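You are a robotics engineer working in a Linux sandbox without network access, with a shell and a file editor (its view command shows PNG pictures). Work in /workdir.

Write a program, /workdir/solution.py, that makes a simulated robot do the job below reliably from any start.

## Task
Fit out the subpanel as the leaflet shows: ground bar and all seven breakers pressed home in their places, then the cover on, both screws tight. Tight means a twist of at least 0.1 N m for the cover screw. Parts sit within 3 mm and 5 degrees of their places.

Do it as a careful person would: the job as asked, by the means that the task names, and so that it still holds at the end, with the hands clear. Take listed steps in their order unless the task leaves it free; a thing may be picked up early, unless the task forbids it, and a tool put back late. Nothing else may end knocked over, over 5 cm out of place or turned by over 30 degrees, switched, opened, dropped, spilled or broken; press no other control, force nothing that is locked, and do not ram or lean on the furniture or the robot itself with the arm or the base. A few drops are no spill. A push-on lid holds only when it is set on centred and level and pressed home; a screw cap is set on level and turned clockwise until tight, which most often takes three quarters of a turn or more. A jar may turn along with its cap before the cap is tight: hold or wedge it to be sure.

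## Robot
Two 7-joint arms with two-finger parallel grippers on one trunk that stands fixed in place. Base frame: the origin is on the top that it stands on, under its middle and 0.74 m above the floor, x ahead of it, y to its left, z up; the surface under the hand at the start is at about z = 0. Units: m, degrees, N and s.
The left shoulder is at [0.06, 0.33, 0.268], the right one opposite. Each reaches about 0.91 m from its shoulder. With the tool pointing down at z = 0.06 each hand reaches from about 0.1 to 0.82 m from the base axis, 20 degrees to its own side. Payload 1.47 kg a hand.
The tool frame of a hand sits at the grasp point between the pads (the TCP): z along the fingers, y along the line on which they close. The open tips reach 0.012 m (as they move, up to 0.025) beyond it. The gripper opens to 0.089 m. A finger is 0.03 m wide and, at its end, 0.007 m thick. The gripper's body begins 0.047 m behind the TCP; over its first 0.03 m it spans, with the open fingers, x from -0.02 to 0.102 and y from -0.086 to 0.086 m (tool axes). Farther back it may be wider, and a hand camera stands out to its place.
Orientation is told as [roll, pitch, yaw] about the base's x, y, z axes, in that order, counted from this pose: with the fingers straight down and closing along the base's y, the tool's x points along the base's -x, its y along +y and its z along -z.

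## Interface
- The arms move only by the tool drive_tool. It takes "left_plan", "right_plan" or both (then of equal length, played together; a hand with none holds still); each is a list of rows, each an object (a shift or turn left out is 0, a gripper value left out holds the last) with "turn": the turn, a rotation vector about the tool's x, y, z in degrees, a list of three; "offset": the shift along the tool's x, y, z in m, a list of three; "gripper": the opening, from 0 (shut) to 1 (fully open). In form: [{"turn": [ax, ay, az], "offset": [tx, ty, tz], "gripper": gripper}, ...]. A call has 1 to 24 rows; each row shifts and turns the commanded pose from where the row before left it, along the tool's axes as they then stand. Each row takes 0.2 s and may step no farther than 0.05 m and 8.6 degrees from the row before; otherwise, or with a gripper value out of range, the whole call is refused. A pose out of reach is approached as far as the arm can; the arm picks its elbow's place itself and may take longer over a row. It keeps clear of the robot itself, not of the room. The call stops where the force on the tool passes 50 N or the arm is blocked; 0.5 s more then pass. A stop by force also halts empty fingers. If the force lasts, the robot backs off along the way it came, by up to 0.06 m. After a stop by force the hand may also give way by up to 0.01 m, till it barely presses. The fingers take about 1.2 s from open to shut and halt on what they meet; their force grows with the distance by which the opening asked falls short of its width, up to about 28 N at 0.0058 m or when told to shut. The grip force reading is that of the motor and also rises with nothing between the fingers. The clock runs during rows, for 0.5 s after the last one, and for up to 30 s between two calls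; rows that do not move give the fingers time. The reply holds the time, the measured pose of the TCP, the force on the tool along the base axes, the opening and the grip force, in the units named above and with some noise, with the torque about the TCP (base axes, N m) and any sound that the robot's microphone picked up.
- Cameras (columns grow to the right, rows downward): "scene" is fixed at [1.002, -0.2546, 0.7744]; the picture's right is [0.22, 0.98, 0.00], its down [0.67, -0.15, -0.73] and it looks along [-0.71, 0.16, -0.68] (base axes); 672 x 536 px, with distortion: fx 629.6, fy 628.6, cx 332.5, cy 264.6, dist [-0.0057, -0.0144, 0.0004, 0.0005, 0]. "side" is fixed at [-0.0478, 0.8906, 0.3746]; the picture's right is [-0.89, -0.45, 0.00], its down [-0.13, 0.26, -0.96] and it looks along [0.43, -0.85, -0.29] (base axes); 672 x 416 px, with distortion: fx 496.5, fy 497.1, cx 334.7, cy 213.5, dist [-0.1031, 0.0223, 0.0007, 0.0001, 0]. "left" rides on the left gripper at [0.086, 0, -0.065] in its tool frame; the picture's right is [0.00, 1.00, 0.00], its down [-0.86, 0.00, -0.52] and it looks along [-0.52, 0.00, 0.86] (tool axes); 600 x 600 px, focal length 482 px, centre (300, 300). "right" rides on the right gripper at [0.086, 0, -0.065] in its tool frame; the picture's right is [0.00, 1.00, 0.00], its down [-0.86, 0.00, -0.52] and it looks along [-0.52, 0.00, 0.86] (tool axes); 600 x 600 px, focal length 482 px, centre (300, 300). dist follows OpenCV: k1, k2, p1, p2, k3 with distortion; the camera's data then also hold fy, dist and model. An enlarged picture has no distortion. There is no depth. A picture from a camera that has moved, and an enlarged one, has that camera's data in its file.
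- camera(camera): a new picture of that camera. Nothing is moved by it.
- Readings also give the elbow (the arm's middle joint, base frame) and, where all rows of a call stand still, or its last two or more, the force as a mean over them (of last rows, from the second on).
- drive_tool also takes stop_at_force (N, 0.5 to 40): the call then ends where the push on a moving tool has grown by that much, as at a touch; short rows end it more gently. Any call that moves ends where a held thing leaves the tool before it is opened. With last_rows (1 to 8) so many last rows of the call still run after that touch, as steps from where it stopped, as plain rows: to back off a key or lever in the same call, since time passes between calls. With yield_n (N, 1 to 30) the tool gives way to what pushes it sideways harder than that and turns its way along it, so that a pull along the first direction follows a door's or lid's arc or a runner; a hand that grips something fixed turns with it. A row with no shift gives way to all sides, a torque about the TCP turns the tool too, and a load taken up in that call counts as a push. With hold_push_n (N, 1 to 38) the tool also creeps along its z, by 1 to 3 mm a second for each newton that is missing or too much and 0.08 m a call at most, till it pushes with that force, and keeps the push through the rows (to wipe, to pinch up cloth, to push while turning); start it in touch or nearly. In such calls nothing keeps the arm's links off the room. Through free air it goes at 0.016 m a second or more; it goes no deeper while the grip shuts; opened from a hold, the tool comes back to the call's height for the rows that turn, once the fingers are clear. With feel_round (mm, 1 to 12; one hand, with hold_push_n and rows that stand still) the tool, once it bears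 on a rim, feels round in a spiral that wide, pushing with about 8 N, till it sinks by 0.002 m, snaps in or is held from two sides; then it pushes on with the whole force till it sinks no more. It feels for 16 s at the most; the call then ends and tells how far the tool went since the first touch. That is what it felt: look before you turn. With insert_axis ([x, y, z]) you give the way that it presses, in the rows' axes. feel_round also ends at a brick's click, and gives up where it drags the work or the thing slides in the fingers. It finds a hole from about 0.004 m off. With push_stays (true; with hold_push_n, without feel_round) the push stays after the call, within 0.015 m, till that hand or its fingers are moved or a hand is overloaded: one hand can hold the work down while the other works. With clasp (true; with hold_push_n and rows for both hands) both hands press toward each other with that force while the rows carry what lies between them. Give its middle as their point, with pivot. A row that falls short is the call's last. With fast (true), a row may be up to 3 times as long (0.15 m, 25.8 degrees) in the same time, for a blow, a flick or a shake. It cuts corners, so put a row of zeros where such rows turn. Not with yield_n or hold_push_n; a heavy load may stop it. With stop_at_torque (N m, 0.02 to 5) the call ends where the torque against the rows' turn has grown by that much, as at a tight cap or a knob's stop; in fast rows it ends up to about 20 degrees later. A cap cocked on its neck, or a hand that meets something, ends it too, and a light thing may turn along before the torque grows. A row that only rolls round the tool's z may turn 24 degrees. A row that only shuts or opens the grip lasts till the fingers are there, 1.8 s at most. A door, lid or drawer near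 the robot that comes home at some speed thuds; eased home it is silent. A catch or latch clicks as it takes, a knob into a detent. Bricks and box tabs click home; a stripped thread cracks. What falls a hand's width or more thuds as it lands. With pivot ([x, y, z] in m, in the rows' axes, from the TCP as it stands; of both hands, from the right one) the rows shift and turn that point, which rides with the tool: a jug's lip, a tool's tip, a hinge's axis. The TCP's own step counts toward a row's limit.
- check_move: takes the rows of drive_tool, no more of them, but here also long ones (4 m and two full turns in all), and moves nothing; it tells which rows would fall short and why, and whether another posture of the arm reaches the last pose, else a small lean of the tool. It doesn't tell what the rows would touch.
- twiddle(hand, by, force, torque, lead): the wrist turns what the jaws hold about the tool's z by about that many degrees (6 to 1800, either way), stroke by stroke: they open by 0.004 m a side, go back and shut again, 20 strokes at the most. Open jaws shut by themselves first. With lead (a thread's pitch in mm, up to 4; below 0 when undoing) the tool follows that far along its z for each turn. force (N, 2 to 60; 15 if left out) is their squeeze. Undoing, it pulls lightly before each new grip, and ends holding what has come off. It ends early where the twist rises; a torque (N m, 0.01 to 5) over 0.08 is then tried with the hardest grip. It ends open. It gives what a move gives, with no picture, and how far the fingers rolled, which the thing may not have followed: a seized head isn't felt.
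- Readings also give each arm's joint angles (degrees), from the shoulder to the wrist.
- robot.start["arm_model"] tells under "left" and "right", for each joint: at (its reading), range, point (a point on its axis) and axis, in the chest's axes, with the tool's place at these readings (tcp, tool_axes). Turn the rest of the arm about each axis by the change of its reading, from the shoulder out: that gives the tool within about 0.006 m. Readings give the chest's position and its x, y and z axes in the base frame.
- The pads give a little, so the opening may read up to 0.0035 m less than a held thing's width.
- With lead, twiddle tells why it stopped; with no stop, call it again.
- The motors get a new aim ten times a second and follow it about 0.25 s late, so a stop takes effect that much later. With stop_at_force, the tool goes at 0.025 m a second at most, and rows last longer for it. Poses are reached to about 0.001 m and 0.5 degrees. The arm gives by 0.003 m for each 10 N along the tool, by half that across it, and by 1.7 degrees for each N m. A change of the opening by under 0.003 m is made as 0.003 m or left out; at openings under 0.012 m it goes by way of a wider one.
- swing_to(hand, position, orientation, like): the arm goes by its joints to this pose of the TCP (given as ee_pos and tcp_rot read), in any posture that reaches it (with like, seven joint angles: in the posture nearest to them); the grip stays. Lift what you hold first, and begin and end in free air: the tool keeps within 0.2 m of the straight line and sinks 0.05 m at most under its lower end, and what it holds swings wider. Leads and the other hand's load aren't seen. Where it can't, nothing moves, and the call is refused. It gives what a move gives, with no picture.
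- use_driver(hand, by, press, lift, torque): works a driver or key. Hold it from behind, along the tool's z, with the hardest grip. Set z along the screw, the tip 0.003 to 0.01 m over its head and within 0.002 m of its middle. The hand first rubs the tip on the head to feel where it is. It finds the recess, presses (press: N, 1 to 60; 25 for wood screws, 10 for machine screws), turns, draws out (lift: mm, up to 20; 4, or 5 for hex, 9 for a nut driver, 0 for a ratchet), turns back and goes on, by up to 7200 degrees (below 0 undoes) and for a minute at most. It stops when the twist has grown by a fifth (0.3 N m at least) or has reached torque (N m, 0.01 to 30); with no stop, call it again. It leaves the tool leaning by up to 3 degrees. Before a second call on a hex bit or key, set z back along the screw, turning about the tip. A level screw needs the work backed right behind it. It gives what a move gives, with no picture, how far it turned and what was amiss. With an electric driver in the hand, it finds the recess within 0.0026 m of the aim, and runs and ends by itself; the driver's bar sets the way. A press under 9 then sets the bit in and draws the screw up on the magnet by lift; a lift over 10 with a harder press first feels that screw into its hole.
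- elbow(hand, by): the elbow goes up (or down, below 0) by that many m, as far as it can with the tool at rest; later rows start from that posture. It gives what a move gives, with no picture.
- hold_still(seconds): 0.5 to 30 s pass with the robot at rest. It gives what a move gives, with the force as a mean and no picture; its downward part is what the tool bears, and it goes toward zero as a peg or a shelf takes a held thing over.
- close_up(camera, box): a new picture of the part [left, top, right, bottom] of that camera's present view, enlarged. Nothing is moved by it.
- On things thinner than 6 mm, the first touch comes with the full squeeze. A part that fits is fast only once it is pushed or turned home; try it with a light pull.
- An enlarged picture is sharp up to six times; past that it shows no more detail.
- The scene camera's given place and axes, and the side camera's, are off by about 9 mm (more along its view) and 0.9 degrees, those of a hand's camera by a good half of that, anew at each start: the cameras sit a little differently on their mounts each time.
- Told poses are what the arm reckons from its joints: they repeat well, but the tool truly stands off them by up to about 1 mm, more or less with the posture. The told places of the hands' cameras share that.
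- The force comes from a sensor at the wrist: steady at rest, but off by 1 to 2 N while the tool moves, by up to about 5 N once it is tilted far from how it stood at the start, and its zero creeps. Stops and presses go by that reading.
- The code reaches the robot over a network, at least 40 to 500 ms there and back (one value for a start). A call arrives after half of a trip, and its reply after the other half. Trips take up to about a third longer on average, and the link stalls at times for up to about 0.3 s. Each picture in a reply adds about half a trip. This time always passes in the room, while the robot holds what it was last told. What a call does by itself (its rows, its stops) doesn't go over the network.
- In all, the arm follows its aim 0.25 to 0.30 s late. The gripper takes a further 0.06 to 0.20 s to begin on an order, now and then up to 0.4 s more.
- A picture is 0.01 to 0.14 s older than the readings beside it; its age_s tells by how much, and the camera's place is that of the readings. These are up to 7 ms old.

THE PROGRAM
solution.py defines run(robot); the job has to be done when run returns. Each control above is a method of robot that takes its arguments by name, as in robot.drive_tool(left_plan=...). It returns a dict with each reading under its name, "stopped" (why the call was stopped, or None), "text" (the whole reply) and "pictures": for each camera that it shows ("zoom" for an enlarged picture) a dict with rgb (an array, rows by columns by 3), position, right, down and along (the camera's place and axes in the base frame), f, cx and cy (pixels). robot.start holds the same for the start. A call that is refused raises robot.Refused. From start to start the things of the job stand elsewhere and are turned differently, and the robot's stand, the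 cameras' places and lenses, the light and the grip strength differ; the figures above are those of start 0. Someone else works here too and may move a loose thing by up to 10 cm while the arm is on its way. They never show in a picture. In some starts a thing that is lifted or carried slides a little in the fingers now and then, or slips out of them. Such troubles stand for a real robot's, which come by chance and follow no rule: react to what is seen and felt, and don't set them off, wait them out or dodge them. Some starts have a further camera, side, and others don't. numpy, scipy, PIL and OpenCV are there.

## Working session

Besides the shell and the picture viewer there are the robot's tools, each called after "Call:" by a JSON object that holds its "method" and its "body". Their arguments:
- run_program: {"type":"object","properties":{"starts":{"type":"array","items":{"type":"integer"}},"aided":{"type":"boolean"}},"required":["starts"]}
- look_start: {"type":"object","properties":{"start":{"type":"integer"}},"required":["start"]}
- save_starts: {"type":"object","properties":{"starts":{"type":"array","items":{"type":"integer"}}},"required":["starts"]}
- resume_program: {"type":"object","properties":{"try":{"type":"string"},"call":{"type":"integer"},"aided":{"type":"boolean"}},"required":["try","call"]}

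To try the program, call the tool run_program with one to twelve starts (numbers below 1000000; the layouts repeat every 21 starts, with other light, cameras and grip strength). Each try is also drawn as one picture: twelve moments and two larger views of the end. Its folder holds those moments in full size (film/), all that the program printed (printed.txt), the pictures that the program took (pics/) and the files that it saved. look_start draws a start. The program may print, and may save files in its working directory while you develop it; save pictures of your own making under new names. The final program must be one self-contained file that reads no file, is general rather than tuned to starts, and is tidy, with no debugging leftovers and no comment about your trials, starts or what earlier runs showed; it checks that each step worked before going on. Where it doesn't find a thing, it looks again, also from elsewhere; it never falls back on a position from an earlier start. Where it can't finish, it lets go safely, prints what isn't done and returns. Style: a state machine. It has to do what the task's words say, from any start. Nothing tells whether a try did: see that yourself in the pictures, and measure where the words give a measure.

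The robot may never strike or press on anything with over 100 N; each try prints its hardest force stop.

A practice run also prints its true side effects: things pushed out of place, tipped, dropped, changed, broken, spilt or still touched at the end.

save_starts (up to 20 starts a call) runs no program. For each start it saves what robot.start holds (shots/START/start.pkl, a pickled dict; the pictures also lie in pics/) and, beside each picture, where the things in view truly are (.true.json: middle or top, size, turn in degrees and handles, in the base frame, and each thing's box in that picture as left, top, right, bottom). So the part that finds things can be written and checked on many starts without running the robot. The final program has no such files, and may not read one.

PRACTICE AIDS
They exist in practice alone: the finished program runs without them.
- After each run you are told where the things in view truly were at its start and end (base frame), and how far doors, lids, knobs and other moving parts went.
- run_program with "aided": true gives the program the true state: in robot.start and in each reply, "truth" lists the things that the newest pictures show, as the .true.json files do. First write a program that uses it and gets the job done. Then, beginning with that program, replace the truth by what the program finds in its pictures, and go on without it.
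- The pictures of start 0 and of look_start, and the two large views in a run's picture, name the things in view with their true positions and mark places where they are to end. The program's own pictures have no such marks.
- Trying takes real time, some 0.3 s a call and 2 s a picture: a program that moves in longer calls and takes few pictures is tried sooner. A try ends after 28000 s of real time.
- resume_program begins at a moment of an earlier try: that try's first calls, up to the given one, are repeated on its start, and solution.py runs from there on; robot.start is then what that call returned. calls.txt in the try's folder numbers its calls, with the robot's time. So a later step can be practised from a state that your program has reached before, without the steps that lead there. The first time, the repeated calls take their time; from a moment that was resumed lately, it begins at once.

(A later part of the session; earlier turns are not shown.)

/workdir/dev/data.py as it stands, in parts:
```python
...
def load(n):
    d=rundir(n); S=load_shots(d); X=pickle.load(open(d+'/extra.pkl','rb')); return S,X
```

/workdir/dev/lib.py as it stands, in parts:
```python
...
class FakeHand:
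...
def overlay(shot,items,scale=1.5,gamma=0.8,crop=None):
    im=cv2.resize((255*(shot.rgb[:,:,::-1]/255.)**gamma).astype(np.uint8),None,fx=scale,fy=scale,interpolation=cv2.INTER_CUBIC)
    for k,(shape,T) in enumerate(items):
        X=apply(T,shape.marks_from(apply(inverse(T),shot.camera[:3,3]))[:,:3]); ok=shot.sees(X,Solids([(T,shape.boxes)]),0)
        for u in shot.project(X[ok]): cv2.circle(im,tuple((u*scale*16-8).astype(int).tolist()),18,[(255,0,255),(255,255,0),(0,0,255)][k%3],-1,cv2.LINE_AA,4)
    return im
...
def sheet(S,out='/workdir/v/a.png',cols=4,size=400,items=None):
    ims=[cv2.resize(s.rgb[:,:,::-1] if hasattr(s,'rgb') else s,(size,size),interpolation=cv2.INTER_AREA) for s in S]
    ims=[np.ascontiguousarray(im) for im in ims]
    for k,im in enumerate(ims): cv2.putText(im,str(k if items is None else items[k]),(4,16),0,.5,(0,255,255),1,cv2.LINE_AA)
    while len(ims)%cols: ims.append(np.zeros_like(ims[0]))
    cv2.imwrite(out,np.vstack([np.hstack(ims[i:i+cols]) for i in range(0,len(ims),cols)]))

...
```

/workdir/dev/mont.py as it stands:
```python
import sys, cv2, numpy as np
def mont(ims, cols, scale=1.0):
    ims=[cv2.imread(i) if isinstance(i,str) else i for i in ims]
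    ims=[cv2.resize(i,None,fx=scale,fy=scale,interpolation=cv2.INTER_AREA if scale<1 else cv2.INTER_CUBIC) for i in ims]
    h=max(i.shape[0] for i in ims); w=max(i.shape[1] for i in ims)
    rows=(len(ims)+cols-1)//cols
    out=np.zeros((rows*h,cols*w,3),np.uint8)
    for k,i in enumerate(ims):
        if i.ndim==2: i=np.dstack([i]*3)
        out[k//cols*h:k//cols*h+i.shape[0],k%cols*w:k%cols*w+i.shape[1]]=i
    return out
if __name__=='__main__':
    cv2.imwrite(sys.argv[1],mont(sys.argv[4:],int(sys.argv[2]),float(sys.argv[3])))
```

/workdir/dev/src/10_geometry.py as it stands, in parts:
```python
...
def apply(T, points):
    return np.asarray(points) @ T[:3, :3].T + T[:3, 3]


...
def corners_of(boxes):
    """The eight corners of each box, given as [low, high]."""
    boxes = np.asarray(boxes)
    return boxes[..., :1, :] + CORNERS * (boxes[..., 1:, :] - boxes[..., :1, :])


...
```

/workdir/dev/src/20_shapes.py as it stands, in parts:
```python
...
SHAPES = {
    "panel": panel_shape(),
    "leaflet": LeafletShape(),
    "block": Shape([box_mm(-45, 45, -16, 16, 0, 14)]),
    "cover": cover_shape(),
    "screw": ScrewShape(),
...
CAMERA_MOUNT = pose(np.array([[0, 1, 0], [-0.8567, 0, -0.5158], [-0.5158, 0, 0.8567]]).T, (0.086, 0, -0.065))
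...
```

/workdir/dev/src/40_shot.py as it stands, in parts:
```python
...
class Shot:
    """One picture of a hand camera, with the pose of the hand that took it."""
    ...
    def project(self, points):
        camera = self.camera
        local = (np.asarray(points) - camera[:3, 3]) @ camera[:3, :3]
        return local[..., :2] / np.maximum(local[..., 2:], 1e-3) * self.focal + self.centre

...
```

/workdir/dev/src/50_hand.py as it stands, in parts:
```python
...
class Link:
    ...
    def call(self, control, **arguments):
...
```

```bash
    A Setback in any state leads to recover, and too many of them in a row to give_up.
    """

    def __init__(self, robot):
        link = Link(robot)
        self.hands = [Worker(link, "left"), Worker(link, "right")]
        self.world = World([hand.arm.shoulder for hand in self.hands])
        for hand, partner in zip(self.hands, self.hands[::-1]):
            hand.world, hand.partner = self.world, partner
        self.fitters = []           # the hands that reach the panel
        self.steps = list(STEPS)
        self.untightened = []
        self.resume = self.find_panel
        self.setbacks = self.handovers = 0
        self.overview = self.target = self.clutter = self.seat = self.fitter = self.last_seen = None
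        self.missed, self.mistaken = [], []

    def run(self):
        state = self.find_panel
        while state:
            try:
                state = state()
            except Setback as setback:
                print(f"Setback: {setback}.")
                self.setbacks += 1
                state = self.recover if self.setbacks <= 14 else self.give_up

    @property
    def step(self):
        return self.steps[0]

    @property
    def holder(self):
        return next((hand for hand in self.hands if hand.load), None)

    # ---- Getting to know the bench

    def find_panel(self):
        shots = []
        for y in (0.2, -0.2, 0.55, -0.55):
            hand = go_and_see([self.hands[y < 0]], (0.33 + 0.01 * (self.setbacks % 5), y, 0), 0.45)
            if not hand:
                continue
            shots.append(hand.look())
            for panel in search("panel", shots, np.array([(0.1, -0.75), (0.62, 0.75)]), self.world.blockers()):
                if go_and_see([hand], panel.middle * (1, 1, 0), 0.45):
                    area = panel.middle[:2] + [[-0.04], [0.04]]
                    self.world.panel = next(iter(search("panel", [hand.look()], area, self.world.blockers())), None)
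                if self.world.panel:
                    away = {hand: np.linalg.norm((panel.middle - hand.arm.shoulder)[:2]) for hand in self.hands}
                    self.fitters = [hand for hand in self.hands if away[hand] < max(0.66, min(away.values()) + MM)]
                    self.resume = self.survey
                    return self.survey
        raise Setback("the panel is not in sight")

    def survey(self):
        world = self.world
        self.overview = Survey(world, self.fitters, world.panel.middle + (0.15, 0, 0))
        behind = world.panel.middle[:2] + np.array([(0.09, -0.15), (0.32, 0.15)])
        while self.overview.extend():
            world.leaflet = None
            found = search("leaflet", self.overview.shots, behind, world.blockers())
            world.leaflet = found[0] if found else None
        if world.leaflet is None:
            raise Setback("the leaflet is not in sight")
        self.resume = self.calibrate
        return self.calibrate

    def calibrate(self):
        world, panels = self.world, []
        for hand in self.fitters:
            hand.mount = CAMERA_MOUNT.copy()
            shots = views_of_panel(hand)
            T, share = calibrate(hand, world.panel.T, shots, world.blockers(without=world.panel))
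            if len(shots) < 3 or share < 0.6:
                raise Setback(f"the {hand.name} camera could not be set by the panel")
            panels.append(T)
        world.panel.T = between(panels[0], panels[-1], 0.5)
        for kind in ("cover", *BREAKERS, "bar", "block", "screw"):
            self.take_stock(kind, self.overview.shots, world.work_area())
        self.resume = self.choose
        return self.choose

    def take_stock(self, kind, shots, area):
        """Add the things of this kind that the pictures show, as far as some are missing."""
        missing = max(sum(step.kind == kind for step in self.steps), kind == "block") - len(self.world.all_of(kind))
        if missing > 0:
            masked = [(T, SHAPES["screw"].boxes) for T in self.mistaken if kind == "screw"]
            self.world.loose += search(kind, shots, area, self.world.blockers() + masked, missing)

    def refresh(self, shot, near):
        """Bring what is known of the things near a place up to date with this picture."""
        world, gone = self.world, []
        for thing in [thing for thing in world.loose if thing.kind in HOLDS]:
            others = world.blockers(without=thing)
            corners = apply(thing.T, corners_of(thing.shape.bounds))
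            in_view = shot.sees(corners, Solids(others)).mean() > 0.7
            if thing is self.target or (in_view and np.linalg.norm(thing.middle - near) < 0.14):
                T, share = fit(thing.shape, thing.T, [shot], others=others)
                if share > LEAST_SHARE.get(thing.kind, 0.6):
                    thing.T = T
                    thing.settle([shot], others)
                elif thing is self.target or thing.kind != "screw":
                    gone.append(thing)
        for thing in gone:
            world.loose.remove(thing)
        for thing in gone:
            self.take_stock(thing.kind, [shot], thing.middle[:2] + [[-0.14], [0.14]])
            self.last_seen = thing.middle

    # ---- Getting hold of a part

    def choose(self):
        if not self.steps:
            return self.tighten if self.untightened else self.finish
        things = self.world.all_of(self.step.kind)
        if not things:
            return self.search
        costs = [min((plan.cost for plan in self.pick_plans(thing, [])), default=np.inf) for thing in things]
        self.target, self.handovers = things[int(np.argmin(costs))], 0
        return self.inspect

    def pick_plans(self, thing, clutter):
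        """The ways to pick the thing up; those like one that has failed come last."""
        plans = [plan for hand in self.fitters for plan in ways_to_pick(hand, thing, clutter, self.fitters)]
        return [plan._replace(cost=plan.cost + 1.5 * sum(distance(T, thing.T @ plan.grasp.G) < 0.012
                                                         and angle_between(T, thing.T @ plan.grasp.G) < 12
                                                         for T in self.missed)) for plan in plans]

    def search(self):
        kind = self.step.kind
        survey = Survey(self.world, self.fitters, self.last_seen)
        while survey.extend():
            self.take_stock(kind, survey.shots[-1:], self.world.work_area())
            if self.world.all_of(kind):
                return self.choose
        self.mistaken = []
        raise Setback(f"no {NAMES.get(kind, kind)} is in sight")

    def inspect(self):
        thing = self.target
        away = {"cover": 0.36, "screw": 0.2}.get(thing.kind, 0.23)
        hand = go_and_see(self.fitters, thing.middle, away) or go_and_see(self.fitters, thing.middle, away + 0.1)
        if not hand:
            raise Setback(f"there is no view of the {thing.name}")
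        shot = hand.look()
        self.refresh(shot, thing.middle)
        if thing not in self.world.loose:
            if thing.kind == "screw":
                self.mistaken.append(thing.T)
            raise Setback(f"the {thing.name} is not where it was seen")
        self.clutter = clutter_near(thing.middle, shot, self.world.blockers())
        return self.pick

    def pick(self):
        thing, world = self.target, self.world
        _, hand, grasp, posture = cheapest(self.pick_plans(thing, self.clutter), f"pick up the {thing.name}")
        self.missed.append(thing.T @ grasp.G)
        hand.grip(grasp.opening)
        hand.travel(posture)
        T, share = fit(thing.shape, thing.T, [hand.look_at(thing)], others=world.blockers(without=thing))
        if share < 0.45 or distance(T, thing.T) > 5 * MM or angle_between(T, thing.T) > 8:
            raise Setback(f"the {thing.name} does not lie as it did")
        thing.T = T
        hand.close_in(raised(T @ grasp.G, HOVER), T @ grasp.G)
        hand.close_on(thing, grasp)
        world.loose.remove(thing)
        self.last_seen = thing.middle
        hand.way_out = raised(hand.tool, HOVER + 0.02)
        hand.back_out()
        return self.regrip

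    def regrip(self):
        """Pass the part from hand to hand until it is held as it has to be fitted."""
        giver, taker = self.holder, self.holder.partner
        thing, holds = giver.load, HOLDS[giver.load.kind]
        if giver in self.fitters:
            giver.look_at_load()
            if holds.is_final(giver.grasp):
                return self.carry
        grasps = holds.beside(giver.grasp, holds.final) if taker in self.fitters else []
        grasps = grasps or holds.beside(giver.grasp, holds.vices)
        if not grasps or self.handovers > 4:
            return self.set_down
        self.handovers += 1
        posture, plan = plan_meeting(giver, taker, grasps)
        grasp = plan.grasp
        taker.grip(grasp.opening)
        giver.travel(posture)
        if giver in self.fitters:
            giver.look_at_load()
        taker.travel(plan.posture, meeting=True)
        thing.T = giver.held
        if taker in self.fitters:
            giver.locate_load(taker.look_at(thing))
        if not holds.beside(giver.grasp, [grasp], 1.5 * MM):
            raise Setback(f"the {thing.name} has shifted in the {giver.name} hand")
        taker.close_in(thing.T @ grasp.G @ shift(z=-HOVER), thing.T @ grasp.G)
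        taker.close_on(thing, grasp)
        taker.way_out, giver.way_out = None, giver.tool @ shift(z=-HOVER)
        giver.let_go()
        return self.regrip

    def set_down(self):
        """Lay the load down in the open, where it can be picked up in a better way."""
        hand = self.holder
        thing = hand.load
        for target, posture in places_to_set_down(hand)[:6]:
            hand.travel(posture)
            place = apply(target @ inverse(hand.grasp.G), thing.shape.middle)
            litter = clutter_near(place, hand.look(), self.world.blockers() + [(hand.held, thing.shape.boxes)])
            if Solids([(np.eye(4), litter)]).gap_to_points(place) > thing.shape.radius + 0.025:
                hand.way_out = raised(target, HOVER + 0.02)
                hand.feel(raised(target, 4 * MM))
                hand.feel(raised(target, -1 * MM), 2.0, 1 * MM)
                self.world.loose.append(hand.let_go())
                thing.T, self.last_seen = thing.shape.settled(thing.T), place
                return self.choose
        raise Setback(f"there is no room to set the {thing.name} down")

    # ---- Fitting a part

    def panel_in(self, shot, thing):
        """The panel's pose as this picture shows it. Errors of arm and camera are then the same for the thing."""
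        panel = self.world.panel
        return fit(panel.shape, panel.T, [shot], STANDING, radii=(6, 4, 2.5, 2), others=[thing.solid])[0]

    def aim(self):
        """Look at the load and at its seat. Gives the tool's pose that seats it."""
        hand = self.fitter
        thing = hand.load
        thing.T = hand.held
        shot = hand.look()
        hand.locate_load(hand.look_at(thing) if thing.kind == "screw" else shot)
        if not HOLDS[thing.kind].is_final(hand.grasp):
            raise Setback(f"the {thing.name} has shifted in the {hand.name} hand")
        return self.panel_in(shot, thing) @ self.seat @ hand.grasp.G

    def carry(self):
        """Bring the part right above its seat."""
        hand, step, world = self.holder, self.step, self.world
        seats = np.array([step.seat @ turn("z", yaw) for yaw in step.yaws])
        targets = world.panel.T @ seats @ hand.grasp.G
        postures, costs = hand.postures(raised(targets, APPROACH), Solids(world.obstacles()), targets)
        if not np.isfinite(costs.min()):
            raise Setback(f"the {hand.name} hand does not reach the place of the {hand.load.name}")
        self.fitter, self.seat = hand, seats[costs.argmin()]
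        hand.travel(postures[costs.argmin()])
        target = self.aim()
        hand.close_in(raised(target, APPROACH), raised(target, step.clear))
        return {"bar": self.seat_bar, "cover": self.seat_cover, "screw": self.seat_screw}.get(step.kind, self.seat_breaker)

    def seat_breaker(self):
        hand, target = self.fitter, self.aim()
        hand.move(raised(target, self.step.clear))
        if hand.feel(target, 5.0, 2 * MM) > 3.5 * MM:
            raise Setback(f"the {hand.load.name} does not enter its slot")
        if not (hand.press() or hand.press(38.0)):
            raise Setback(f"the {hand.load.name} has not snapped in")
        hand.move(raised(hand.tool, 8 * MM * 0 + 0.0))
        hand.let_go()
        return self.check

    def seat_bar(self):
        """Thread it onto its pins, leaning away from the wall, and let it slide down."""
        hand, target = self.fitter, self.aim()
        pins = target @ inverse(self.seat @ hand.grasp.G) @ shift(*self.seat[:3, 3]) @ shift(z=8 * MM)
        leaning = pins @ turn("y", BAR_LEAN) @ inverse(pins) @ raised(target, 8 * MM)
        hand.move(raised(leaning, 6 * MM))
        if hand.feel(raised(leaning, -3 * MM), 2.0, 0.5 * MM) > 1.5 * MM:
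            raise Setback("the ground bar does not find its pins")
        hand.grasp = hand.grasp._replace(play=4 * MM)
        hand.let_go()
        return self.press_bar

    def press_bar(self):
        hand, thing = self.fitter, self.target
        top = self.world.panel.T @ self.step.seat @ shift(6 * MM, 0, 17 * MM + tip_reach(0))
        targets = np.array([top @ turn("z", way) @ DOWN for way in (0, 180)])
        postures, costs = hand.postures(raised(targets, APPROACH), Solids(self.world.obstacles()), targets)
        target = targets[costs.argmin()]
        hand.grip(0)
        hand.travel(postures[costs.argmin()])
        hand.way_out = hand.tool
        hand.move(raised(target, 0.02))
        if hand.feel(target, 4.0, 1.5 * MM) > 5 * MM:
            raise Setback("the ground bar is not down on its pins")
        snapped = hand.press() or hand.press(38.0)
        hand.back_out()
        if not snapped:
            raise Setback("the ground bar has not snapped in")
        return self.check

    def seat_cover(self):
        """Lower it, then shift it on the rim until its holes lie over the bosses."""
        hand, target = self.fitter, self.aim()
        thing = hand.load
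        hand.move(raised(target, self.step.clear))
        if hand.feel(raised(target, -0.5 * MM), 7.0, 3 * MM) > 3 * MM:
            raise Setback("the cover does not come down on the rim")
        for _ in range(5):
            shot = hand.look()
            seat = self.panel_in(shot, thing) @ self.seat
            thing.T = fit(thing.shape, seat, [shot], radii=(12, 8, 5, 3, 2), others=[self.world.panel.solid])[0]
            if hole_error(thing.T, seat) < 0.5 * MM:
                break
            start, end = hand.tool, seat @ inverse(thing.T) @ hand.tool
            hand.line(raised(start, 1.5 * MM), raised(end, 1.5 * MM), end)
        hand.let_go()
        return self.check

    def seat_screw(self):
        """Stand it in its hole. It is turned once both are in."""
        hand, target = self.fitter, self.aim()
        hand.move(raised(target, self.step.clear))
        if hand.feel(raised(target, 5 * MM), 2.5, 1 * MM) > 6 * MM:
            raise Setback("the screw does not find its hole")
        hand.let_go()
        return self.check

    def check(self):
        hand, thing, step, world = self.fitter, self.target, self.step, self.world
        thing.T = world.panel.T @ self.seat
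        hand.grip(0.05)
        if step.kind in ("bar", "cover"):
            go_and_see([hand], thing.middle, 0.22 if step.kind == "bar" else 0.36)
        shot = hand.look()
        panel = self.panel_in(shot, thing)
        seat = raised(panel @ self.seat, 7 * MM * (step.kind == "screw"))
        T, share = fit(thing.shape, seat, [shot], spread(3, 3, 2, 2, 2, 3), others=[(panel, world.panel.shape.boxes)])
        if share < 0.4 or distance(T, seat) > 2.5 * MM or angle_between(T, seat) > 4:
            raise Setback(f"the {thing.name} does not sit {step.place}")
        if step.kind == "screw":
            self.untightened.append(step)
        else:
            world.panel.shape = world.panel.shape.joined(thing.shape, inverse(panel) @ T)
        print(f"The {thing.name} is {step.place}.")
        self.steps.pop(0)
        self.setbacks, self.missed, self.last_seen = 0, [], None
        return self.choose

    def tighten(self):
        step, world = self.untightened[0], self.world
        head = world.panel.T @ step.seat @ shift(z=21.2 * MM + tip_reach(10.5 * MM))
        targets = np.array([head @ turn("z", yaw) @ DOWN for yaw in range(0, 360, 30)])
        plans = []
        for hand in self.fitters:
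            postures, costs = hand.postures(raised(targets, HOVER), Solids(world.obstacles()), targets)
            plans += [Plan(cost + q[6] ** 2, hand, target, q) for cost, target, q in zip(costs, targets, postures)]
        _, hand, target, posture = cheapest(plans, "reach the screw")
        hand.grip(0.024)
        hand.travel(posture)
        screw = Thing("screw", raised(world.panel.T @ step.seat, 7 * MM))
        target = self.panel_in(hand.look(), screw) @ inverse(world.panel.T) @ target
        hand.close_in(raised(target, HOVER), target)
        for _ in range(3):
            reply = hand.link.call("twiddle", hand=hand.name, by=1800, force=15, torque=0.15, lead=0.02)
            hand.aim = None
            if reply["stopped"]:
                break
        hand.grip(0.024)
        hand.back_out()
        hand.look_at(screw)
        if not reply["stopped"] or "torque asked" not in reply["stopped"]:
            raise Setback(f"the screw {step.place} has not come tight")
        print(f"The screw {step.place} is tight.")
        self.untightened.pop(0)
        self.setbacks = 0
        return self.choose

    # ---- Ending, and what to do after a setback

    def finish(self):
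        for hand in self.hands:
            hand.park()
        print("The subpanel is fitted out.")

    def recover(self):
        """Get the hands out of close quarters, and find out what they still hold."""
        for hand in self.hands:
            if hand.load and not hand.still_holds():
                self.last_seen = hand.held[:3, 3]
                hand.load = hand.grasp = None
        if all(hand.load for hand in self.hands):
            next(hand for hand in self.hands if hand.way_out is not None).let_go()
        for hand in self.hands:
            hand.back_out()
        return self.regrip if self.holder else self.resume

    def give_up(self):
        for step in self.steps:
            print(f"Not done: the {NAMES.get(step.kind, step.kind)} {step.place}.")
        for step in self.untightened:
            print(f"Not done: tightening the screw {step.place}.")


BAR_LEAN = 9


def hole_error(T, seat):
    holes = np.c_[BOSSES, (0, 0)]
    return np.linalg.norm((apply(T, holes) - apply(seat, holes))[:, :2], axis=1).max()


def run(robot):
    Job(robot).run()
E
cat >> src/58_plans.py <<'E'
def places_to_set_down(hand):
    """Poses of the tool, with postures above them, that lay the load down in the open; the best first."""
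    world, shape, G = hand.world, hand.load.shape, hand.grasp.G
    upright = (turn("z", 180) @ DOWN @ inverse(G))
    upright = shift(*-apply(upright, shape.middle)) @ upright
    upright = raised(upright, -min(apply(upright, corners_of(shape.boxes))[..., 2].min(),
                                   apply(upright @ G, corners_of(finger_boxes(hand.opening)))[..., 2].min()))
    lies = [T for T in (shape.resting(up) for up in shape.ups) if tilt_of(T @ G @ DOWN) < 55]
    lying = min(lies, key=lambda T: tilt_of(T @ G @ DOWN), default=upright)
    low, high = world.work_area()
    spots = np.mgrid[0.2:0.56:0.03, low[1] + 0.1:high[1] - 0.1:0.03, 0.03:0.04].reshape(3, -1).T
    room = Solids(world.obstacles())
    cost = 4 * np.linalg.norm(spots - hand.tool[:3, 3], axis=1) + 60 * np.maximum(0.09 + shape.radius - room.gap_to_points(spots), 0)
    places = []
    while len(places) < 6 and np.isfinite(cost.min()):
        spot = spots[cost.argmin()]
        cost[np.linalg.norm(spots - spot, axis=1) < 0.05] = np.inf
        targets = np.array([shift(*spot[:2]) @ turn("z", yaw) @ lying @ G for yaw in range(0, 360, 30)])
        postures, strains = hand.postures(raised(targets, HOVER + 0.02), room, targets)
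        strains[hand.hand_gap(targets, room, hand.grasp.opening) < 0.01] = np.inf
        if np.isfinite(strains.min()):
            places.append((targets[strains.argmin()], postures[strains.argmin()]))
    return places


E
python - <<'E'
def sub(f,a,b):
    s=open(f).read(); assert a in s,(f,a); open(f,'w').write(s.replace(a,b))
f='src/20_shapes.py'
sub(f,'''    twin = None         # a turn that leaves the outline as it is, but not the way round
''','''    twin = None         # a turn that leaves the outline as it is, but not the way round
    ups = ("+z",)       # the axes that may be upward when it rests
''')
sub(f,'''        self.middle = self.bounds.mean(0)
''','''        self.middle = self.bounds.mean(0)
        self.radius = np.linalg.norm(self.bounds[1] - self.middle)
''')
sub(f,'''@ turn("z", yaw) @ tipped
''','''@ turn("z", yaw) @ tipped

    def settled(self, T):
        """The resting pose nearest to this one."""
        def nearest(up):
            spin = T[:3, :3] @ self.resting(up)[:3, :3].T
            return self.resting(up, *apply(T, self.middle)[:2], heading((spin[0, 0] + spin[1, 1], spin[1, 0] - spin[0, 1])))
        return min(map(nearest, self.ups), key=lambda rest: angle_between(rest, T))
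''')
sub(f,'''    twin = shift(z=0.016) @ turn("y", 180)
''','''    twin = shift(z=0.016) @ turn("y", 180)
    ups = ("+z", "-z", "+x", "-x")
''')
sub(f,'''    twin = turn("z", 180)
''','''    twin = turn("z", 180)
    ups = ("+z", "+y", "-y", "+x", "-x")
''')
sub('src/45_world.py','''    def work_area(self):''','''    def all_of(self, kind):
        return [thing for thing in self.loose if thing.kind == kind]

    def work_area(self):''')
E
cat > trace.py <<'E'

# ======================= dev tracing =======================
import pickle,time,os,traceback,sys
np.set_printoptions(suppress=True,linewidth=200,precision=1)
_LOG=open('log.txt','w'); _J={}; _N=[0]; _SHOTS=[]; _print=print
def pstr(T): return f"{T[:3,3]*1000} r{Rotation.from_matrix(T[:3,:3]).as_euler('xyz',degrees=True)}"
def log(*a): _print(*a,file=_LOG,flush=True)
def print(*a):
    log('>>',*a)
    if str(a[0]).startswith(('Not done','The subpanel')): _print(*a)
_call=Link.call
def call(self,control,**a):
    _N[0]+=1
    try: r=_call(self,control,**a)
    except Setback as e: log('   REFUSED',_N[0],control,{k:np.round(v,3).tolist() if k!='hand' else v for k,v in a.items() if 'plan' not in k}); raise
    extra=[l for l in r['text'].split('\n') if l and not l.startswith(('left_','right_','chest','time_s','left joints','right joints','stops so far'))]
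    if control not in('camera','close_up') and (extra or r.get('stopped')):
        h=a.get('hand') or ('left' if 'left_plan' in a else 'right')
        log(f'   [{_N[0]}]',control,h,{k:v for k,v in a.items() if 'plan' not in k and k not in('hand','position','orientation','like')},extra,'F',r.get(h+'_wrist_force'),'z',r.get(h+'_ee_pos',[0]*3)[2],'o',r.get(h+'_opening'))
    if 'truth' in r: _J['truth']={**_J.get('truth',{}),**{(t['name'],_N[0]):t for t in r['truth']}}
    return r
Link.call=call
_look=Hand.look
def look(self,*a,**k):
    s=_look(self,*a,**k); s.no=len(_SHOTS); s.call=_N[0]
    _SHOTS.append(dict(call=_N[0],f=s.focal,cx=s.centre[0],cy=s.centre[1],tool=s.tool,opening=self.opening,robot=(s.robot.axes,s.robot.centre,s.robot.half),hand=self.name,mount=self.mount.copy(),zoom=bool(a))); return s
Hand.look=look
_fit=fit; _FITS=[]
def fit(shape,T,shots,*a,**k):
    T2,sh=_fit(shape,T,shots,*a,**k); who=sys._getframe(1).f_code.co_name
    if who not in('<listcomp>','calibrate','search','find_breakers'):
        kind=next((n for n,s in SHAPES.items() if s is shape),'panel+'); m=shape.middle
        log(f'   fit {who} {kind} pic{shots[0].call} share {sh:.2f} d{(apply(T2,m)-apply(T,m))*1000} a{angle_between(T,T2):.1f}')
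        _FITS.append((shots[0].call,kind,T,T2,who))
    return T2,sh
_cal=calibrate
def calibrate(hand,*a,**k):
    P,sh=_cal(hand,*a,**k); log('   calib',hand.name,pstr(P),round(sh,2),pstr(inverse(CAMERA_MOUNT)@hand.mount)); return P,sh
def _wrap(cls,name,text):
    f=getattr(cls,name)
    def g(self,*a,**k):
        r=f(self,*a,**k); log('  ',name,text(self,r,*a)); return r
    setattr(cls,name,g)
_wrap(Worker,'feel',lambda s,r,*a:f"{s.name} left {r*1000:.1f} F{s.reading('wrist_force')}")
_wrap(Worker,'press',lambda s,r,*a:f"{r} z{s.tool[2,3]*1000:.1f} F{s.reading('wrist_force')}")
_wrap(Worker,'close_on',lambda s,r,t,g:f"{s.name} {t.kind} {s.opening*1000:.1f}/{g.width*1000:.1f} at {s.tool[:3,3]*1000} lean {tilt_of(s.tool@DOWN):.0f} G {pstr(g.G)} F{s.reading('wrist_force')}")
_wrap(Job,'take_stock',lambda s,r,k,*a:f"{k} {[(t.middle*1000).round().tolist()+[round(t.trust,1)] for t in s.world.all_of(k)]}")
_sw=Hand.swing
def swing(self,q):
    _sw(self,q)
    if np.abs(self.q-q).max()>.45: log('   swing off',self.name,np.degrees(q).round(),np.degrees(self.q-q).round())
Hand.swing=swing
def _snapshot(job):
    return dict(steps=len(job.steps),untightened=job.untightened and [STEPS.index(s) if False else next(i for i,t in enumerate(STEPS) if t is s) for s in job.untightened],
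      panel=job.world.panel and (job.world.panel.T,job.world.panel.shape.boxes,job.world.panel.shape.marks),leaflet=job.world.leaflet and job.world.leaflet.T,
      loose=[(t.kind,t.T,t.trust,t is job.target) for t in job.world.loose],fitters=[h.name for h in job.fitters],seat=job.seat,fitter=job.fitter and job.fitter.name,
      target=job.target and (job.target.kind,job.target.T,job.target.trust),clutter=job.clutter,
      hands=[(h.mount,h.load and (h.load.kind,h.load.T,h.load.trust),h.grasp and tuple(h.grasp),h.holding_at,h.way_out,h.aim) for h in job.hands])
def _restore(job,d):
    def th(k,T,tr): t=Thing(k,T); t.trust=tr; return t
    W=job.world; job.steps=STEPS[len(STEPS)-d['steps']:]; job.untightened=[STEPS[i] for i in d['untightened']]
    W.panel=Thing('panel',d['panel'][0]); W.panel.shape=Shape(d['panel'][1],[d['panel'][2]]); W.leaflet=Thing('leaflet',d['leaflet'])
    job.target=d['target'] and th(*d['target']); job.clutter=d['clutter']; job.seat=d['seat']
    W.loose=[job.target if tg else th(k,T,tr) for k,T,tr,tg in d['loose']]
    job.fitters=[h for h in job.hands if h.name in d['fitters']]; job.fitter=next((h for h in job.hands if h.name==d['fitter']),None)
    for h,(m,l,g,at,wo,aim) in zip(job.hands,d['hands']):
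        h.mount=m; h.load=l and job.target; h.grasp=g and Grasp(*g); h.holding_at=at; h.way_out=wo; h.aim=aim
    job.resume=job.choose
_SNAP={}
def _state(name):
    f=getattr(Job,name)
    def g(self):
        log(f"{name} call {_N[0]} t {self.hands[0].link.readings['time_s']:.0f} cpu {time.process_time():.0f}")
        _SNAP[_N[0]]=(name,_snapshot(self)); pickle.dump(_SNAP,open('snap.pkl','wb')); pickle.dump((_SHOTS,_FITS,_J.get('truth')),open('trace.pkl','wb'))
        if DEV.get('stop') and DEV['stop'](self,name): raise KeyboardInterrupt
        if self.setbacks>DEV.get('setbacks',99): raise KeyboardInterrupt
        return f(self)
    setattr(Job,name,g)
for _n in 'find_panel survey calibrate choose search inspect pick regrip set_down carry seat_breaker seat_bar press_bar seat_cover seat_screw check tighten finish recover give_up'.split()+[n for n in vars(Job) if n.startswith('state_')]:
    if hasattr(Job,_n): _state(_n)
def run(robot):
    if DEV.get('resume'):
        d,c=DEV['resume']; robot.start.update({k:v for k,v in pickle.load(open(f'/workdir/runs/{d}/start.pkl','rb')).items() if k not in robot.start or k=='pictures'})
    pickle.dump(dict(robot.start),open('start.pkl','wb'))
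    job=Job(robot)
    if DEV.get('resume'):
        name,snap=pickle.load(open(f'/workdir/runs/{d}/snap.pkl','rb'))[c]; _restore(job,snap); _N[0]=c
        job.find_panel=getattr(job,DEV.get('state',name))
    if DEV.get('hook'): DEV['hook'](job)
    try: job.run()
    except KeyboardInterrupt: _print('dev stop')
    except Exception: log(traceback.format_exc()); raise
    finally: pickle.dump((_SHOTS,_FITS,_J.get('truth')),open('trace.pkl','wb'))
E
cat > build.sh <<'E'
#!/bin/bash
# build.sh            -> final file;  build.sh "dict(...)" -> traced dev file
cd /workdir/dev
cat src/*.py > ../solution.py
if [ -n "$1" ]; then echo "DEV=$1" >> ../solution.py; cat trace.py >> ../solution.py; fi
python -m pyflakes ../solution.py 2>/dev/null; python -c "import ast;ast.parse(open('/workdir/solution.py').read())"
E
chmod +x build.sh; ./build.sh "dict(setbacks=2,stop=lambda j,n:len(j.steps)<=9)"; cd ..; python -c "
import runpy,os; os.chdir('/tmp'); runpy.run_path('/workdir/solution.py')"
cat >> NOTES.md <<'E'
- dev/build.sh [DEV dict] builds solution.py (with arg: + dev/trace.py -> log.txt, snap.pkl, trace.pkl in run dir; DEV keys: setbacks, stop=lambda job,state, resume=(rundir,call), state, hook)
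E
```

```text
(no output)
```

Call:
{"method": "run_program", "body": {"starts": [0,1,6]}}

```text
start 0: the program ran to its end; ended at 231 s after 131 calls; force stops 0; side effects: pb bar is still touched; picture: runs/019_start0/film.png
truly, at the start (base frame, m): steel cover middle [0.38, -0.362, 0.011], turned -92.0 degrees; red double breaker middle [0.446, 0.112, 0.027], turned -174.0 degrees; yellow breaker middle [0.346, 0.17, 0.013], turned -94.0 degrees; yellow breaker middle [0.121, 0.165, 0.013], turned 101.0 degrees; blue breaker middle [0.097, -0.103, 0.013], turned 48.0 degrees; green breaker middle [0.222, 0.183, 0.013], turned -159.0 degrees; yellow breaker middle [0.221, 0.288, 0.035], turned -74.0 degrees; blue breaker middle [0.213, 0.381, 0.013], turned -139.0 degrees; ground bar middle [0.342, 0.304, 0.006], turned 69.0 degrees; cover screw middle [0.475, 0.036, 0.004], turned -5.0 degrees; cover screw middle [0.261, 0.107, 0.004], turned 39.0 degrees; subpanel leaflet middle [0.6, -0.035, 0.133], turned -91.0 degrees; subpanel screwdriver middle [0.215, -0.126, 0.015], turned -76.0 degrees; screw block middle [0.208, 0.068, 0.007], turned -90.0 degrees
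truly, at the end (base frame, m): steel cover middle [0.38, -0.362, 0.011], turned -92.0 degrees; red double breaker middle [0.446, 0.112, 0.027], turned -174.0 degrees; yellow breaker middle [0.346, 0.17, 0.013], turned -94.0 degrees; yellow breaker middle [0.121, 0.165, 0.013], turned 101.0 degrees; blue breaker middle [0.097, -0.103, 0.013], turned 48.0 degrees; green breaker middle [0.222, 0.183, 0.013], turned -159.0 degrees; yellow breaker middle [0.221, 0.288, 0.035], turned -74.0 degrees; blue breaker middle [0.213, 0.381, 0.013], turned -139.0 degrees; ground bar middle [0.283, -0.048, 0.126], turned -90.0 degrees; cover screw middle [0.475, 0.036, 0.004], turned -5.0 degrees; cover screw middle [0.261, 0.107, 0.004], turned 39.0 degrees; subpanel screwdriver middle [0.215, -0.126, 0.015], turned -76.0 degrees; screw block middle [0.208, 0.068, 0.007], turned -90.0 degrees; subpanel leaflet middle [0.6, -0.035, 0.133], turned -91.0 degrees
solution.py:2128: UserWarning: Gimbal lock detected. Setting third angle to zero since it is not possible to uniquely determine all angles.
  r=f(self,*a,**k); log('  ',name,text(self,r,*a)); return r
dev stop

start 1: the program ran to its end; ended at 101 s after 50 calls; force stops 0; side effects: none; picture: runs/019_start1/film.png
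truly, at the start (base frame, m): steel cover middle [0.327, -0.083, 0.011], turned -168.0 degrees; red double breaker middle [0.472, 0.193, 0.027], turned 97.0 degrees; yellow breaker middle [0.126, 0.643, 0.013], turned -57.0 degrees; yellow breaker middle [0.401, 0.602, 0.013], turned 124.0 degrees; blue breaker middle [0.373, 0.462, 0.013], turned -82.0 degrees; green breaker middle [0.47, 0.35, 0.013], turned -154.0 degrees; yellow breaker middle [0.602, 0.555, 0.013], turned 141.0 degrees; blue breaker middle [0.277, 0.533, 0.013], turned -73.0 degrees; ground bar middle [0.473, 0.524, 0.008], turned -78.0 degrees; cover screw middle [0.288, 0.419, 0.004], turned -39.0 degrees; cover screw middle [0.304, 0.057, 0.004], turned 167.0 degrees; subpanel screwdriver middle [0.206, 0.143, 0.015], turned -60.0 degrees; subpanel leaflet middle [0.624, 0.24, 0.133], turned -90.0 degrees; red handwheel middle [0.38, -0.237, 0.01], turned -90.0 degrees; blue handwheel middle [0.45, -0.237, 0.01], turned -90.0 degrees; blue handwheel middle [0.31, -0.237, 0.01], turned -90.0 degrees
truly, at the end (base frame, m): steel cover middle [0.327, -0.083, 0.011], turned -168.0 degrees; red double breaker middle [0.472, 0.193, 0.027], turned 97.0 degrees; yellow breaker middle [0.126, 0.643, 0.013], turned -57.0 degrees; yellow breaker middle [0.401, 0.602, 0.013], turned 124.0 degrees; blue breaker middle [0.373, 0.462, 0.013], turned -82.0 degrees; green breaker middle [0.47, 0.35, 0.013], turned -154.0 degrees; yellow breaker middle [0.602, 0.555, 0.013], turned 141.0 degrees; blue breaker middle [0.277, 0.533, 0.013], turned -73.0 degrees; ground bar middle [0.473, 0.524, 0.008], turned -78.0 degrees; cover screw middle [0.288, 0.419, 0.004], turned -39.0 degrees; cover screw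 middle [0.304, 0.057, 0.004], turned 167.0 degrees; rubber mallet middle [0.81, -0.22, 0.169], turned 90.0 degrees; blue handwheel middle [0.45, -0.237, 0.01], turned -90.0 degrees; bonnet nut middle [0.45, -0.307, 0.008], turned -90.0 degrees; red handwheel middle [0.38, -0.237, 0.01], turned -90.0 degrees; bonnet nut middle [0.38, -0.307, 0.008], turned -90.0 degrees
dev stop

start 6: the program ran to its end; ended at 132 s after 78 calls; force stops 0; side effects: pb bar is still touched; picture: runs/019_start6/film.png
truly, at the start (base frame, m): steel cover middle [0.279, 0.019, 0.011], turned -167.0 degrees; red double breaker middle [0.586, 0.646, 0.027], turned -150.0 degrees; yellow breaker middle [0.113, 0.536, 0.013], turned 59.0 degrees; yellow breaker middle [0.531, 0.732, 0.013], turned 12.0 degrees; blue breaker middle [0.414, 0.569, 0.013], turned 114.0 degrees; green breaker middle [0.357, 0.759, 0.013], turned 5.0 degrees; yellow breaker middle [0.244, 0.777, 0.013], turned 36.0 degrees; blue breaker middle [0.228, 0.639, 0.013], turned 11.0 degrees; ground bar middle [0.366, 0.658, 0.006], turned -9.0 degrees; cover screw middle [0.311, 0.523, 0.004], turned -9.0 degrees; cover screw middle [0.157, 0.623, 0.004], turned -152.0 degrees; red handwheel middle [0.38, -0.137, 0.01], turned -90.0 degrees; blue handwheel middle [0.45, -0.137, 0.01], turned -90.0 degrees; blue handwheel middle [0.31, -0.137, 0.01], turned -90.0 degrees; red handwheel middle [0.24, -0.137, 0.01], turned -90.0 degrees; subpanel leaflet middle [0.613, 0.34, 0.133], turned -89.0 degrees
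truly, at the end (base frame, m): steel cover middle [0.279, 0.019, 0.011], turned -167.0 degrees; red double breaker middle [0.586, 0.646, 0.027], turned -150.0 degrees; yellow breaker middle [0.113, 0.536, 0.013], turned 59.0 degrees; yellow breaker middle [0.531, 0.732, 0.013], turned 12.0 degrees; blue breaker middle [0.414, 0.569, 0.013], turned 114.0 degrees; green breaker middle [0.357, 0.759, 0.013], turned 5.0 degrees; yellow breaker middle [0.244, 0.777, 0.013], turned 36.0 degrees; blue breaker middle [0.228, 0.639, 0.013], turned 11.0 degrees; ground bar middle [0.249, 0.045, 0.123], turned 117.0 degrees; cover screw middle [0.311, 0.523, 0.004], turned -9.0 degrees; cover screw middle [0.157, 0.623, 0.004], turned -152.0 degrees; blue handwheel middle [0.31, -0.137, 0.01], turned -90.0 degrees; red handwheel middle [0.24, -0.137, 0.01], turned -90.0 degrees; red handwheel middle [0.38, -0.137, 0.01], turned -90.0 degrees; bonnet nut middle [0.31, -0.207, 0.008], turned -90.0 degrees; bonnet nut middle [0.24, -0.207, 0.008], turned -90.0 degrees
dev stop
```

```bash
cd /workdir/runs; for n in 0 1 6; do echo == $n; grep -v 'take_stock' 019_start$n/log.txt | cut -c1-230; done
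```

```text
== 0
find_panel call 0 t 0 cpu 1
survey call 6 t 8 cpu 2
calibrate call 29 t 52 cpu 7
   calib left [345.1 -59.8   0.1] r[-0.  0.  0.] 0.97 [2.2 0.1 2.6] r[0.2 0.4 0.2]
   calib right [344.5 -59.7   0.2] r[ 0. -0.  0.] 0.97 [ 3.4  1.7 -1.6] r[0.4 0.2 0.4]
choose call 53 t 91 cpu 24
inspect call 53 t 91 cpu 24
   fit refresh bar pic55 share 1.00 d[ 0.7  0.2 -0. ] a0.1
pick call 55 t 110 cpu 25
   fit pick bar pic58 share 0.95 d[ 0.4  0.2 -0. ] a0.1
   feel right left 0.6 F[0.1 0.2 0. ]
   close_on right bar 16.0/16.0 at [341.6 303.7  27.4] lean 0 G [20.8 -0.   8. ] r[ 90.   0. -90.] F[ 0.  -0.6  1.8]
regrip call 62 t 122 cpu 25
   fit locate_load bar pic63 share 0.96 d[-0.3  0.1 -1.4] a1.0
   fit locate_load bar pic66 share 0.89 d[ 0.5 -0.   1.2] a0.6
   fit locate_load bar pic68 share 0.91 d[-0.9 -1.7 -1.8] a0.7
   feel left left 0.3 F[-0.4 -0.9 -1.2]
   close_on left bar 16.0/16.0 at [427.9 192.7 163.5] lean 56 G [  0.  -58.1   8. ] r[-90.   0.   0.] F[ 0.1 -1.2 -1. ]
regrip call 73 t 141 cpu 25
   fit locate_load bar pic74 share 0.83 d[-0.3 -0.7 -1.5] a3.3
   fit locate_load bar pic80 share 0.76 d[ 0.2 -0.7 -1.7] a1.7
   fit locate_load bar pic82 share 0.36 d[0.1 1.1 1.9] a3.1
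   fit locate_load bar pic82 share 0.23 d[ 0.6  0.2 -0.1] a1.6
   fit locate_load bar pic82 share 0.41 d[0.  0.9 1.8] a0.6
   fit locate_load bar pic82 share 0.34 d[ 0.5 -1.  -2. ] a1.7
   fit locate_load bar pic82 share 0.29 d[-0.1  0.4  0.9] a2.1
   fit locate_load bar pic82 share 0.32 d[ 0.8 -0.9 -2.4] a0.6
   feel right left 1.0 F[-0.1 -3.1  1.3]
>> Setback: the right hand has missed the ground bar.
recover call 86 t 161 cpu 26
regrip call 87 t 162 cpu 26
   fit locate_load bar pic88 share 0.84 d[-3.4  1.7  4.4] a1.5
   fit locate_load bar pic91 share 0.81 d[3.1 2.8 2.2] a1.0
   fit locate_load bar pic93 share 0.90 d[ 1.8  0.  -0.3] a3.7
   feel right left 0.4 F[ 0.1 -0.2 -0.1]
   close_on right bar 12.2/12.0 at [304.5 174.3 148.6] lean 63 G [ 0.  0. 37.] r[180.   0.  90.] F[ 0.4  0.2 -0.1]
regrip call 98 t 180 cpu 27
   fit locate_load bar pic99 share 0.85 d[-0.5  1.2 -0.8] a1.5
carry call 99 t 180 cpu 27
   fit locate_load bar pic102 share 0.85 d[-0.3  1.3  5.5] a5.6
>> Setback: the ground bar has shifted in the right hand.
recover call 102 t 185 cpu 27
regrip call 102 t 185 cpu 27
   fit locate_load bar pic103 share 0.89 d[-0.  -0.6  0.1] a0.7
   fit locate_load bar pic106 share 0.58 d[-1.1  6.1 -2.9] a3.5
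   fit locate_load bar pic106 share 0.63 d[-1.8  8.2 -5.8] a1.6
   fit locate_load bar pic106 share 0.52 d[-0.9  5.8 -1.6] a3.1
   fit locate_load bar pic106 share 0.57 d[-1.1  4.  -3.4] a0.9
   fit locate_load bar pic106 share 0.47 d[ 1.4 -4.5  1.9] a0.0
   fit locate_load bar pic106 share 0.83 d[-0.8  3.2 -0.7] a2.4
   fit locate_load bar pic109 share 0.86 d[0.3 1.2 0.1] a1.7
   feel left left 0.4 F[-0.6 -0.9 -1. ]
   close_on left bar 12.2/12.0 at [428.8 204.7 186.8] lean 57 G [  0. -58.   8.] r[-90.  90.   0.] F[-1.1 -1.1 -1. ]
regrip call 114 t 203 cpu 28
   fit locate_load bar pic115 share 0.95 d[-0.1  0.   0.6] a0.8
   fit locate_load bar pic120 share 0.98 d[ 0.6 -0.6  1.5] a0.2
   fit locate_load bar pic122 share 0.79 d[ 0.6 -1.1  0.9] a0.9
   feel right left 0.5 F[0.4 0.2 0.1]
   close_on right bar 12.2/12.0 at [338.4  98.6 143.3] lean 68 G [ 0.  0. 37.] r[180.   0.  90.] F[0.3 0.1 0.2]
regrip call 127 t 227 cpu 28
   fit locate_load bar pic128 share 0.80 d[-1.2  3.1 -0.4] a1.1
carry call 128 t 227 cpu 28
   fit locate_load bar pic131 share 0.93 d[-0.3  0.8 -0.2] a2.7
>> Setback: the ground bar has shifted in the right hand.
recover call 131 t 231 cpu 29
== 1
find_panel call 0 t 0 cpu 1
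survey call 6 t 12 cpu 1
   swing off left [ 58. -68.  -8. 116. -30.  55.  43.] [-73.   6.   6.  -2.  81.  12. -56.]
   REFUSED 22 swing_to {'hand': 'right', 'position': [0.106, 0.204, 0.354], 'orientation': [0.0, 31.05, -90.0], 'like': [83.773, -11.13, 0.355, 120.261, 4.787, 40.051, -8.656]}
>> Setback: swing_to was refused: it found no way there; nothing moved.
recover call 22 t 45 cpu 4
survey call 22 t 45 cpu 4
   REFUSED 36 swing_to {'hand': 'right', 'position': [0.035, 0.16, 0.354], 'orientation': [0.0, 31.05, -60.0], 'like': [85.15, -17.326, 1.658, 124.298, 22.776, 48.55, -44.62]}
>> Setback: swing_to was refused: it found no way there; nothing moved.
recover call 36 t 73 cpu 7
survey call 36 t 73 cpu 7
   REFUSED 50 swing_to {'hand': 'right', 'position': [0.035, 0.16, 0.354], 'orientation': [0.0, 31.05, -60.0], 'like': [85.15, -17.326, 1.658, 124.298, 22.776, 48.55, -44.62]}
>> Setback: swing_to was refused: it found no way there; nothing moved.
recover call 50 t 101 cpu 10
== 6
find_panel call 0 t 0 cpu 1
survey call 7 t 10 cpu 1
   swing off left [ 42.  -1.  -1. 109.  -9.  42.  16.] [-31.  -0.  31.  -0.   1.   0.  -1.]
calibrate call 22 t 35 cpu 4
   calib left [345.3 339.9  -0.5] r[ 0.  -0.1 -0.1] 0.98 [-2.9 -4.7 -0.4] r[-0.2  0.3  0.4]
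choose call 32 t 53 cpu 18
inspect call 32 t 53 cpu 19
   fit refresh green pic34 share 0.97 d[-0.4  0.3 -0. ] a1.4
   fit refresh bar pic34 share 1.00 d[-0.5 -0.4 -0. ] a0.1
pick call 34 t 70 cpu 19
   fit pick bar pic37 share 0.99 d[-0.7  0.3  0. ] a0.1
   feel left left 1.1 F[-0.4  0.   0.3]
   close_on left bar 15.9/16.0 at [365.5 658.   27.7] lean 0 G [20.8 -0.   8. ] r[-90.   0.  90.] F[-0.4  0.2  0.4]
regrip call 41 t 81 cpu 19
   fit locate_load bar pic42 share 1.00 d[ 0.2  0.3 -1. ] a0.8
   [44] swing_to left {} ['stopped (left hand): the held thing left the tool; the commanded pose is now the measured one'] F [-0.4, 0.7, 0.3] z 0.1782 o 0.0
>> Setback: the left arm was stopped on its way: stopped (left hand): the held thing left the tool; the commanded pose is now the measured one.
recover call 44 t 85 cpu 20
choose call 44 t 85 cpu 20
search call 44 t 85 cpu 20
choose call 46 t 87 cpu 21
inspect call 46 t 87 cpu 21
   fit refresh bar pic48 share 0.45 d[ 0.7 -0.  -0. ] a0.1
>> Setback: the ground bar is not where it was seen.
recover call 48 t 89 cpu 21
choose call 48 t 89 cpu 21
inspect call 48 t 89 cpu 21
   fit refresh blue pic50 share 0.93 d[-0.5  0.3 -0. ] a0.6
   fit refresh bar pic50 share 1.00 d[-0.4  0.1  0. ] a0.1
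pick call 50 t 91 cpu 21
   fit pick bar pic53 share 1.00 d[0.1 0.1 0. ] a0.1
   feel left left 0.7 F[ 0.  -0.4  0.2]
   close_on left bar 11.9/12.0 at [491.8 427.5  29.5] lean 15 G [-0.  45.  29.2] r[-180.  -15.  -90.] F[-0.3 -0.4  0.1]
regrip call 57 t 101 cpu 21
   fit locate_load bar pic58 share 0.98 d[ 0.3  0.4 -0.6] a0.2
   fit locate_load bar pic61 share 1.00 d[ 0.1  0.4 -1. ] a0.3
   feel right left 0.6 F[-3.7 -1.   0.3]
   close_on right bar 15.9/16.0 at [227.3 -33.5 244.3] lean 79 G [  0.  -58.1   8. ] r[-90.   0.   0.] F[-4.9 -1.   2.3]
regrip call 67 t 116 cpu 22
   fit locate_load bar pic72 share 0.98 d[ 0.7 -0.6 -0.6] a0.3
   feel left left 0.5 F[-2.3  0.3  2.1]
   close_on left bar 11.9/12.0 at [270.6  62.6 133.9] lean 70 G [ 0.  0. 37.] r[180.   0.  90.] F[-3.1  0.6  3.7]
regrip call 77 t 132 cpu 23
   fit locate_load bar pic78 share 1.00 d[-0.7 -1.2 -0.6] a0.3
carry call 78 t 132 cpu 23
>> Setback: the left hand does not reach the place of the ground bar.
recover call 78 t 132 cpu 23
```

```bash
cd /workdir/dev; cat > tv.py <<'E'
"""tv.py run call [call..] : traced pictures with their fits"""
from lib import *
def traced(run):
    d=f'/workdir/runs/{run}'; S,F,tr=pickle.load(open(d+'/trace.pkl','rb')); out={}
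    off=S[0]['call']-int(sorted(os.path.basename(f)[:3] for f in glob.glob(d+'/pics/*.png') if not os.path.basename(f).startswith('000'))[0]) if S else 0
    def get(c):
        p=next(s for s in S if s['call']==c); h=FakeHand(p['hand']); h.mount=p['mount']
        f=glob.glob(f"{d}/pics/{c-off:03d}_*.png")[0]; R=(p['tool']@CAMERA_MOUNT)[:3,:3]
        s=Shot(dict(p,rgb=cv2.imread(f)[:,:,::-1].copy(),right=R[:,0],down=R[:,1],along=R[:,2]),h,p['tool'][:3,3],p['opening']); s.robot.axes,s.robot.centre,s.robot.half=p['robot']; s.opening=p['opening']
        return s,[f for f in F if f[0]==c]
    return get,S,F
if __name__=='__main__':
    get,S,F=traced(sys.argv[1]); ims=[]; cs=[int(a) for a in sys.argv[2:] if a.isdigit()]; full='full' in sys.argv
    for c in cs:
        s,fs=get(c); fs={f[1]:f for f in fs[::-1]}.values()
        sc=1200/s.size[0]; im=overlay(s,[] if 'raw' in sys.argv else [(SHAPES.get(k,SHAPES['panel']),T2) for _,k,T,T2,w in fs],sc,0.7)
        main=[f for f in fs if f[1]!='panel+' and f[1]!='panel']
        if main and not full:
            u=s.project(apply(main[0][3],corners_of(SHAPES[main[0][1]].bounds)))*sc; m=(u.min(0)+u.max(0))/2; r=int(min(max(np.ptp(u,axis=0).max()*.62,150),600)); m=np.clip(m,r,1200-r).astype(int); im=im[m[1]-r:m[1]+r,m[0]-r:m[0]+r]
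        ims.append(im)
    n=len(cs); cols=min(n,3) if n<=6 else 4; sheet(ims,cols=cols,size={1:900,2:750,3:600,4:450}[cols],items=cs)
E
python tv.py 019_start0 68 74 82 99 102 131
```

```text
Traceback (most recent call last):
  File "/workdir/dev/tv.py", line 15, in <module>
    s,fs=get(c); fs={f[1]:f for f in fs[::-1]}.values()
         ~~~^^^
  File "/workdir/dev/tv.py", line 8, in get
    f=glob.glob(f"{d}/pics/{c-off:03d}_*.png")[0]; R=(p['tool']@CAMERA_MOUNT)[:3,:3]
      ~~~~~~~~~~~~~~~~~~~~~~~~~~~~~~~~~~~~~~~~^^^
IndexError: list index out of range
```

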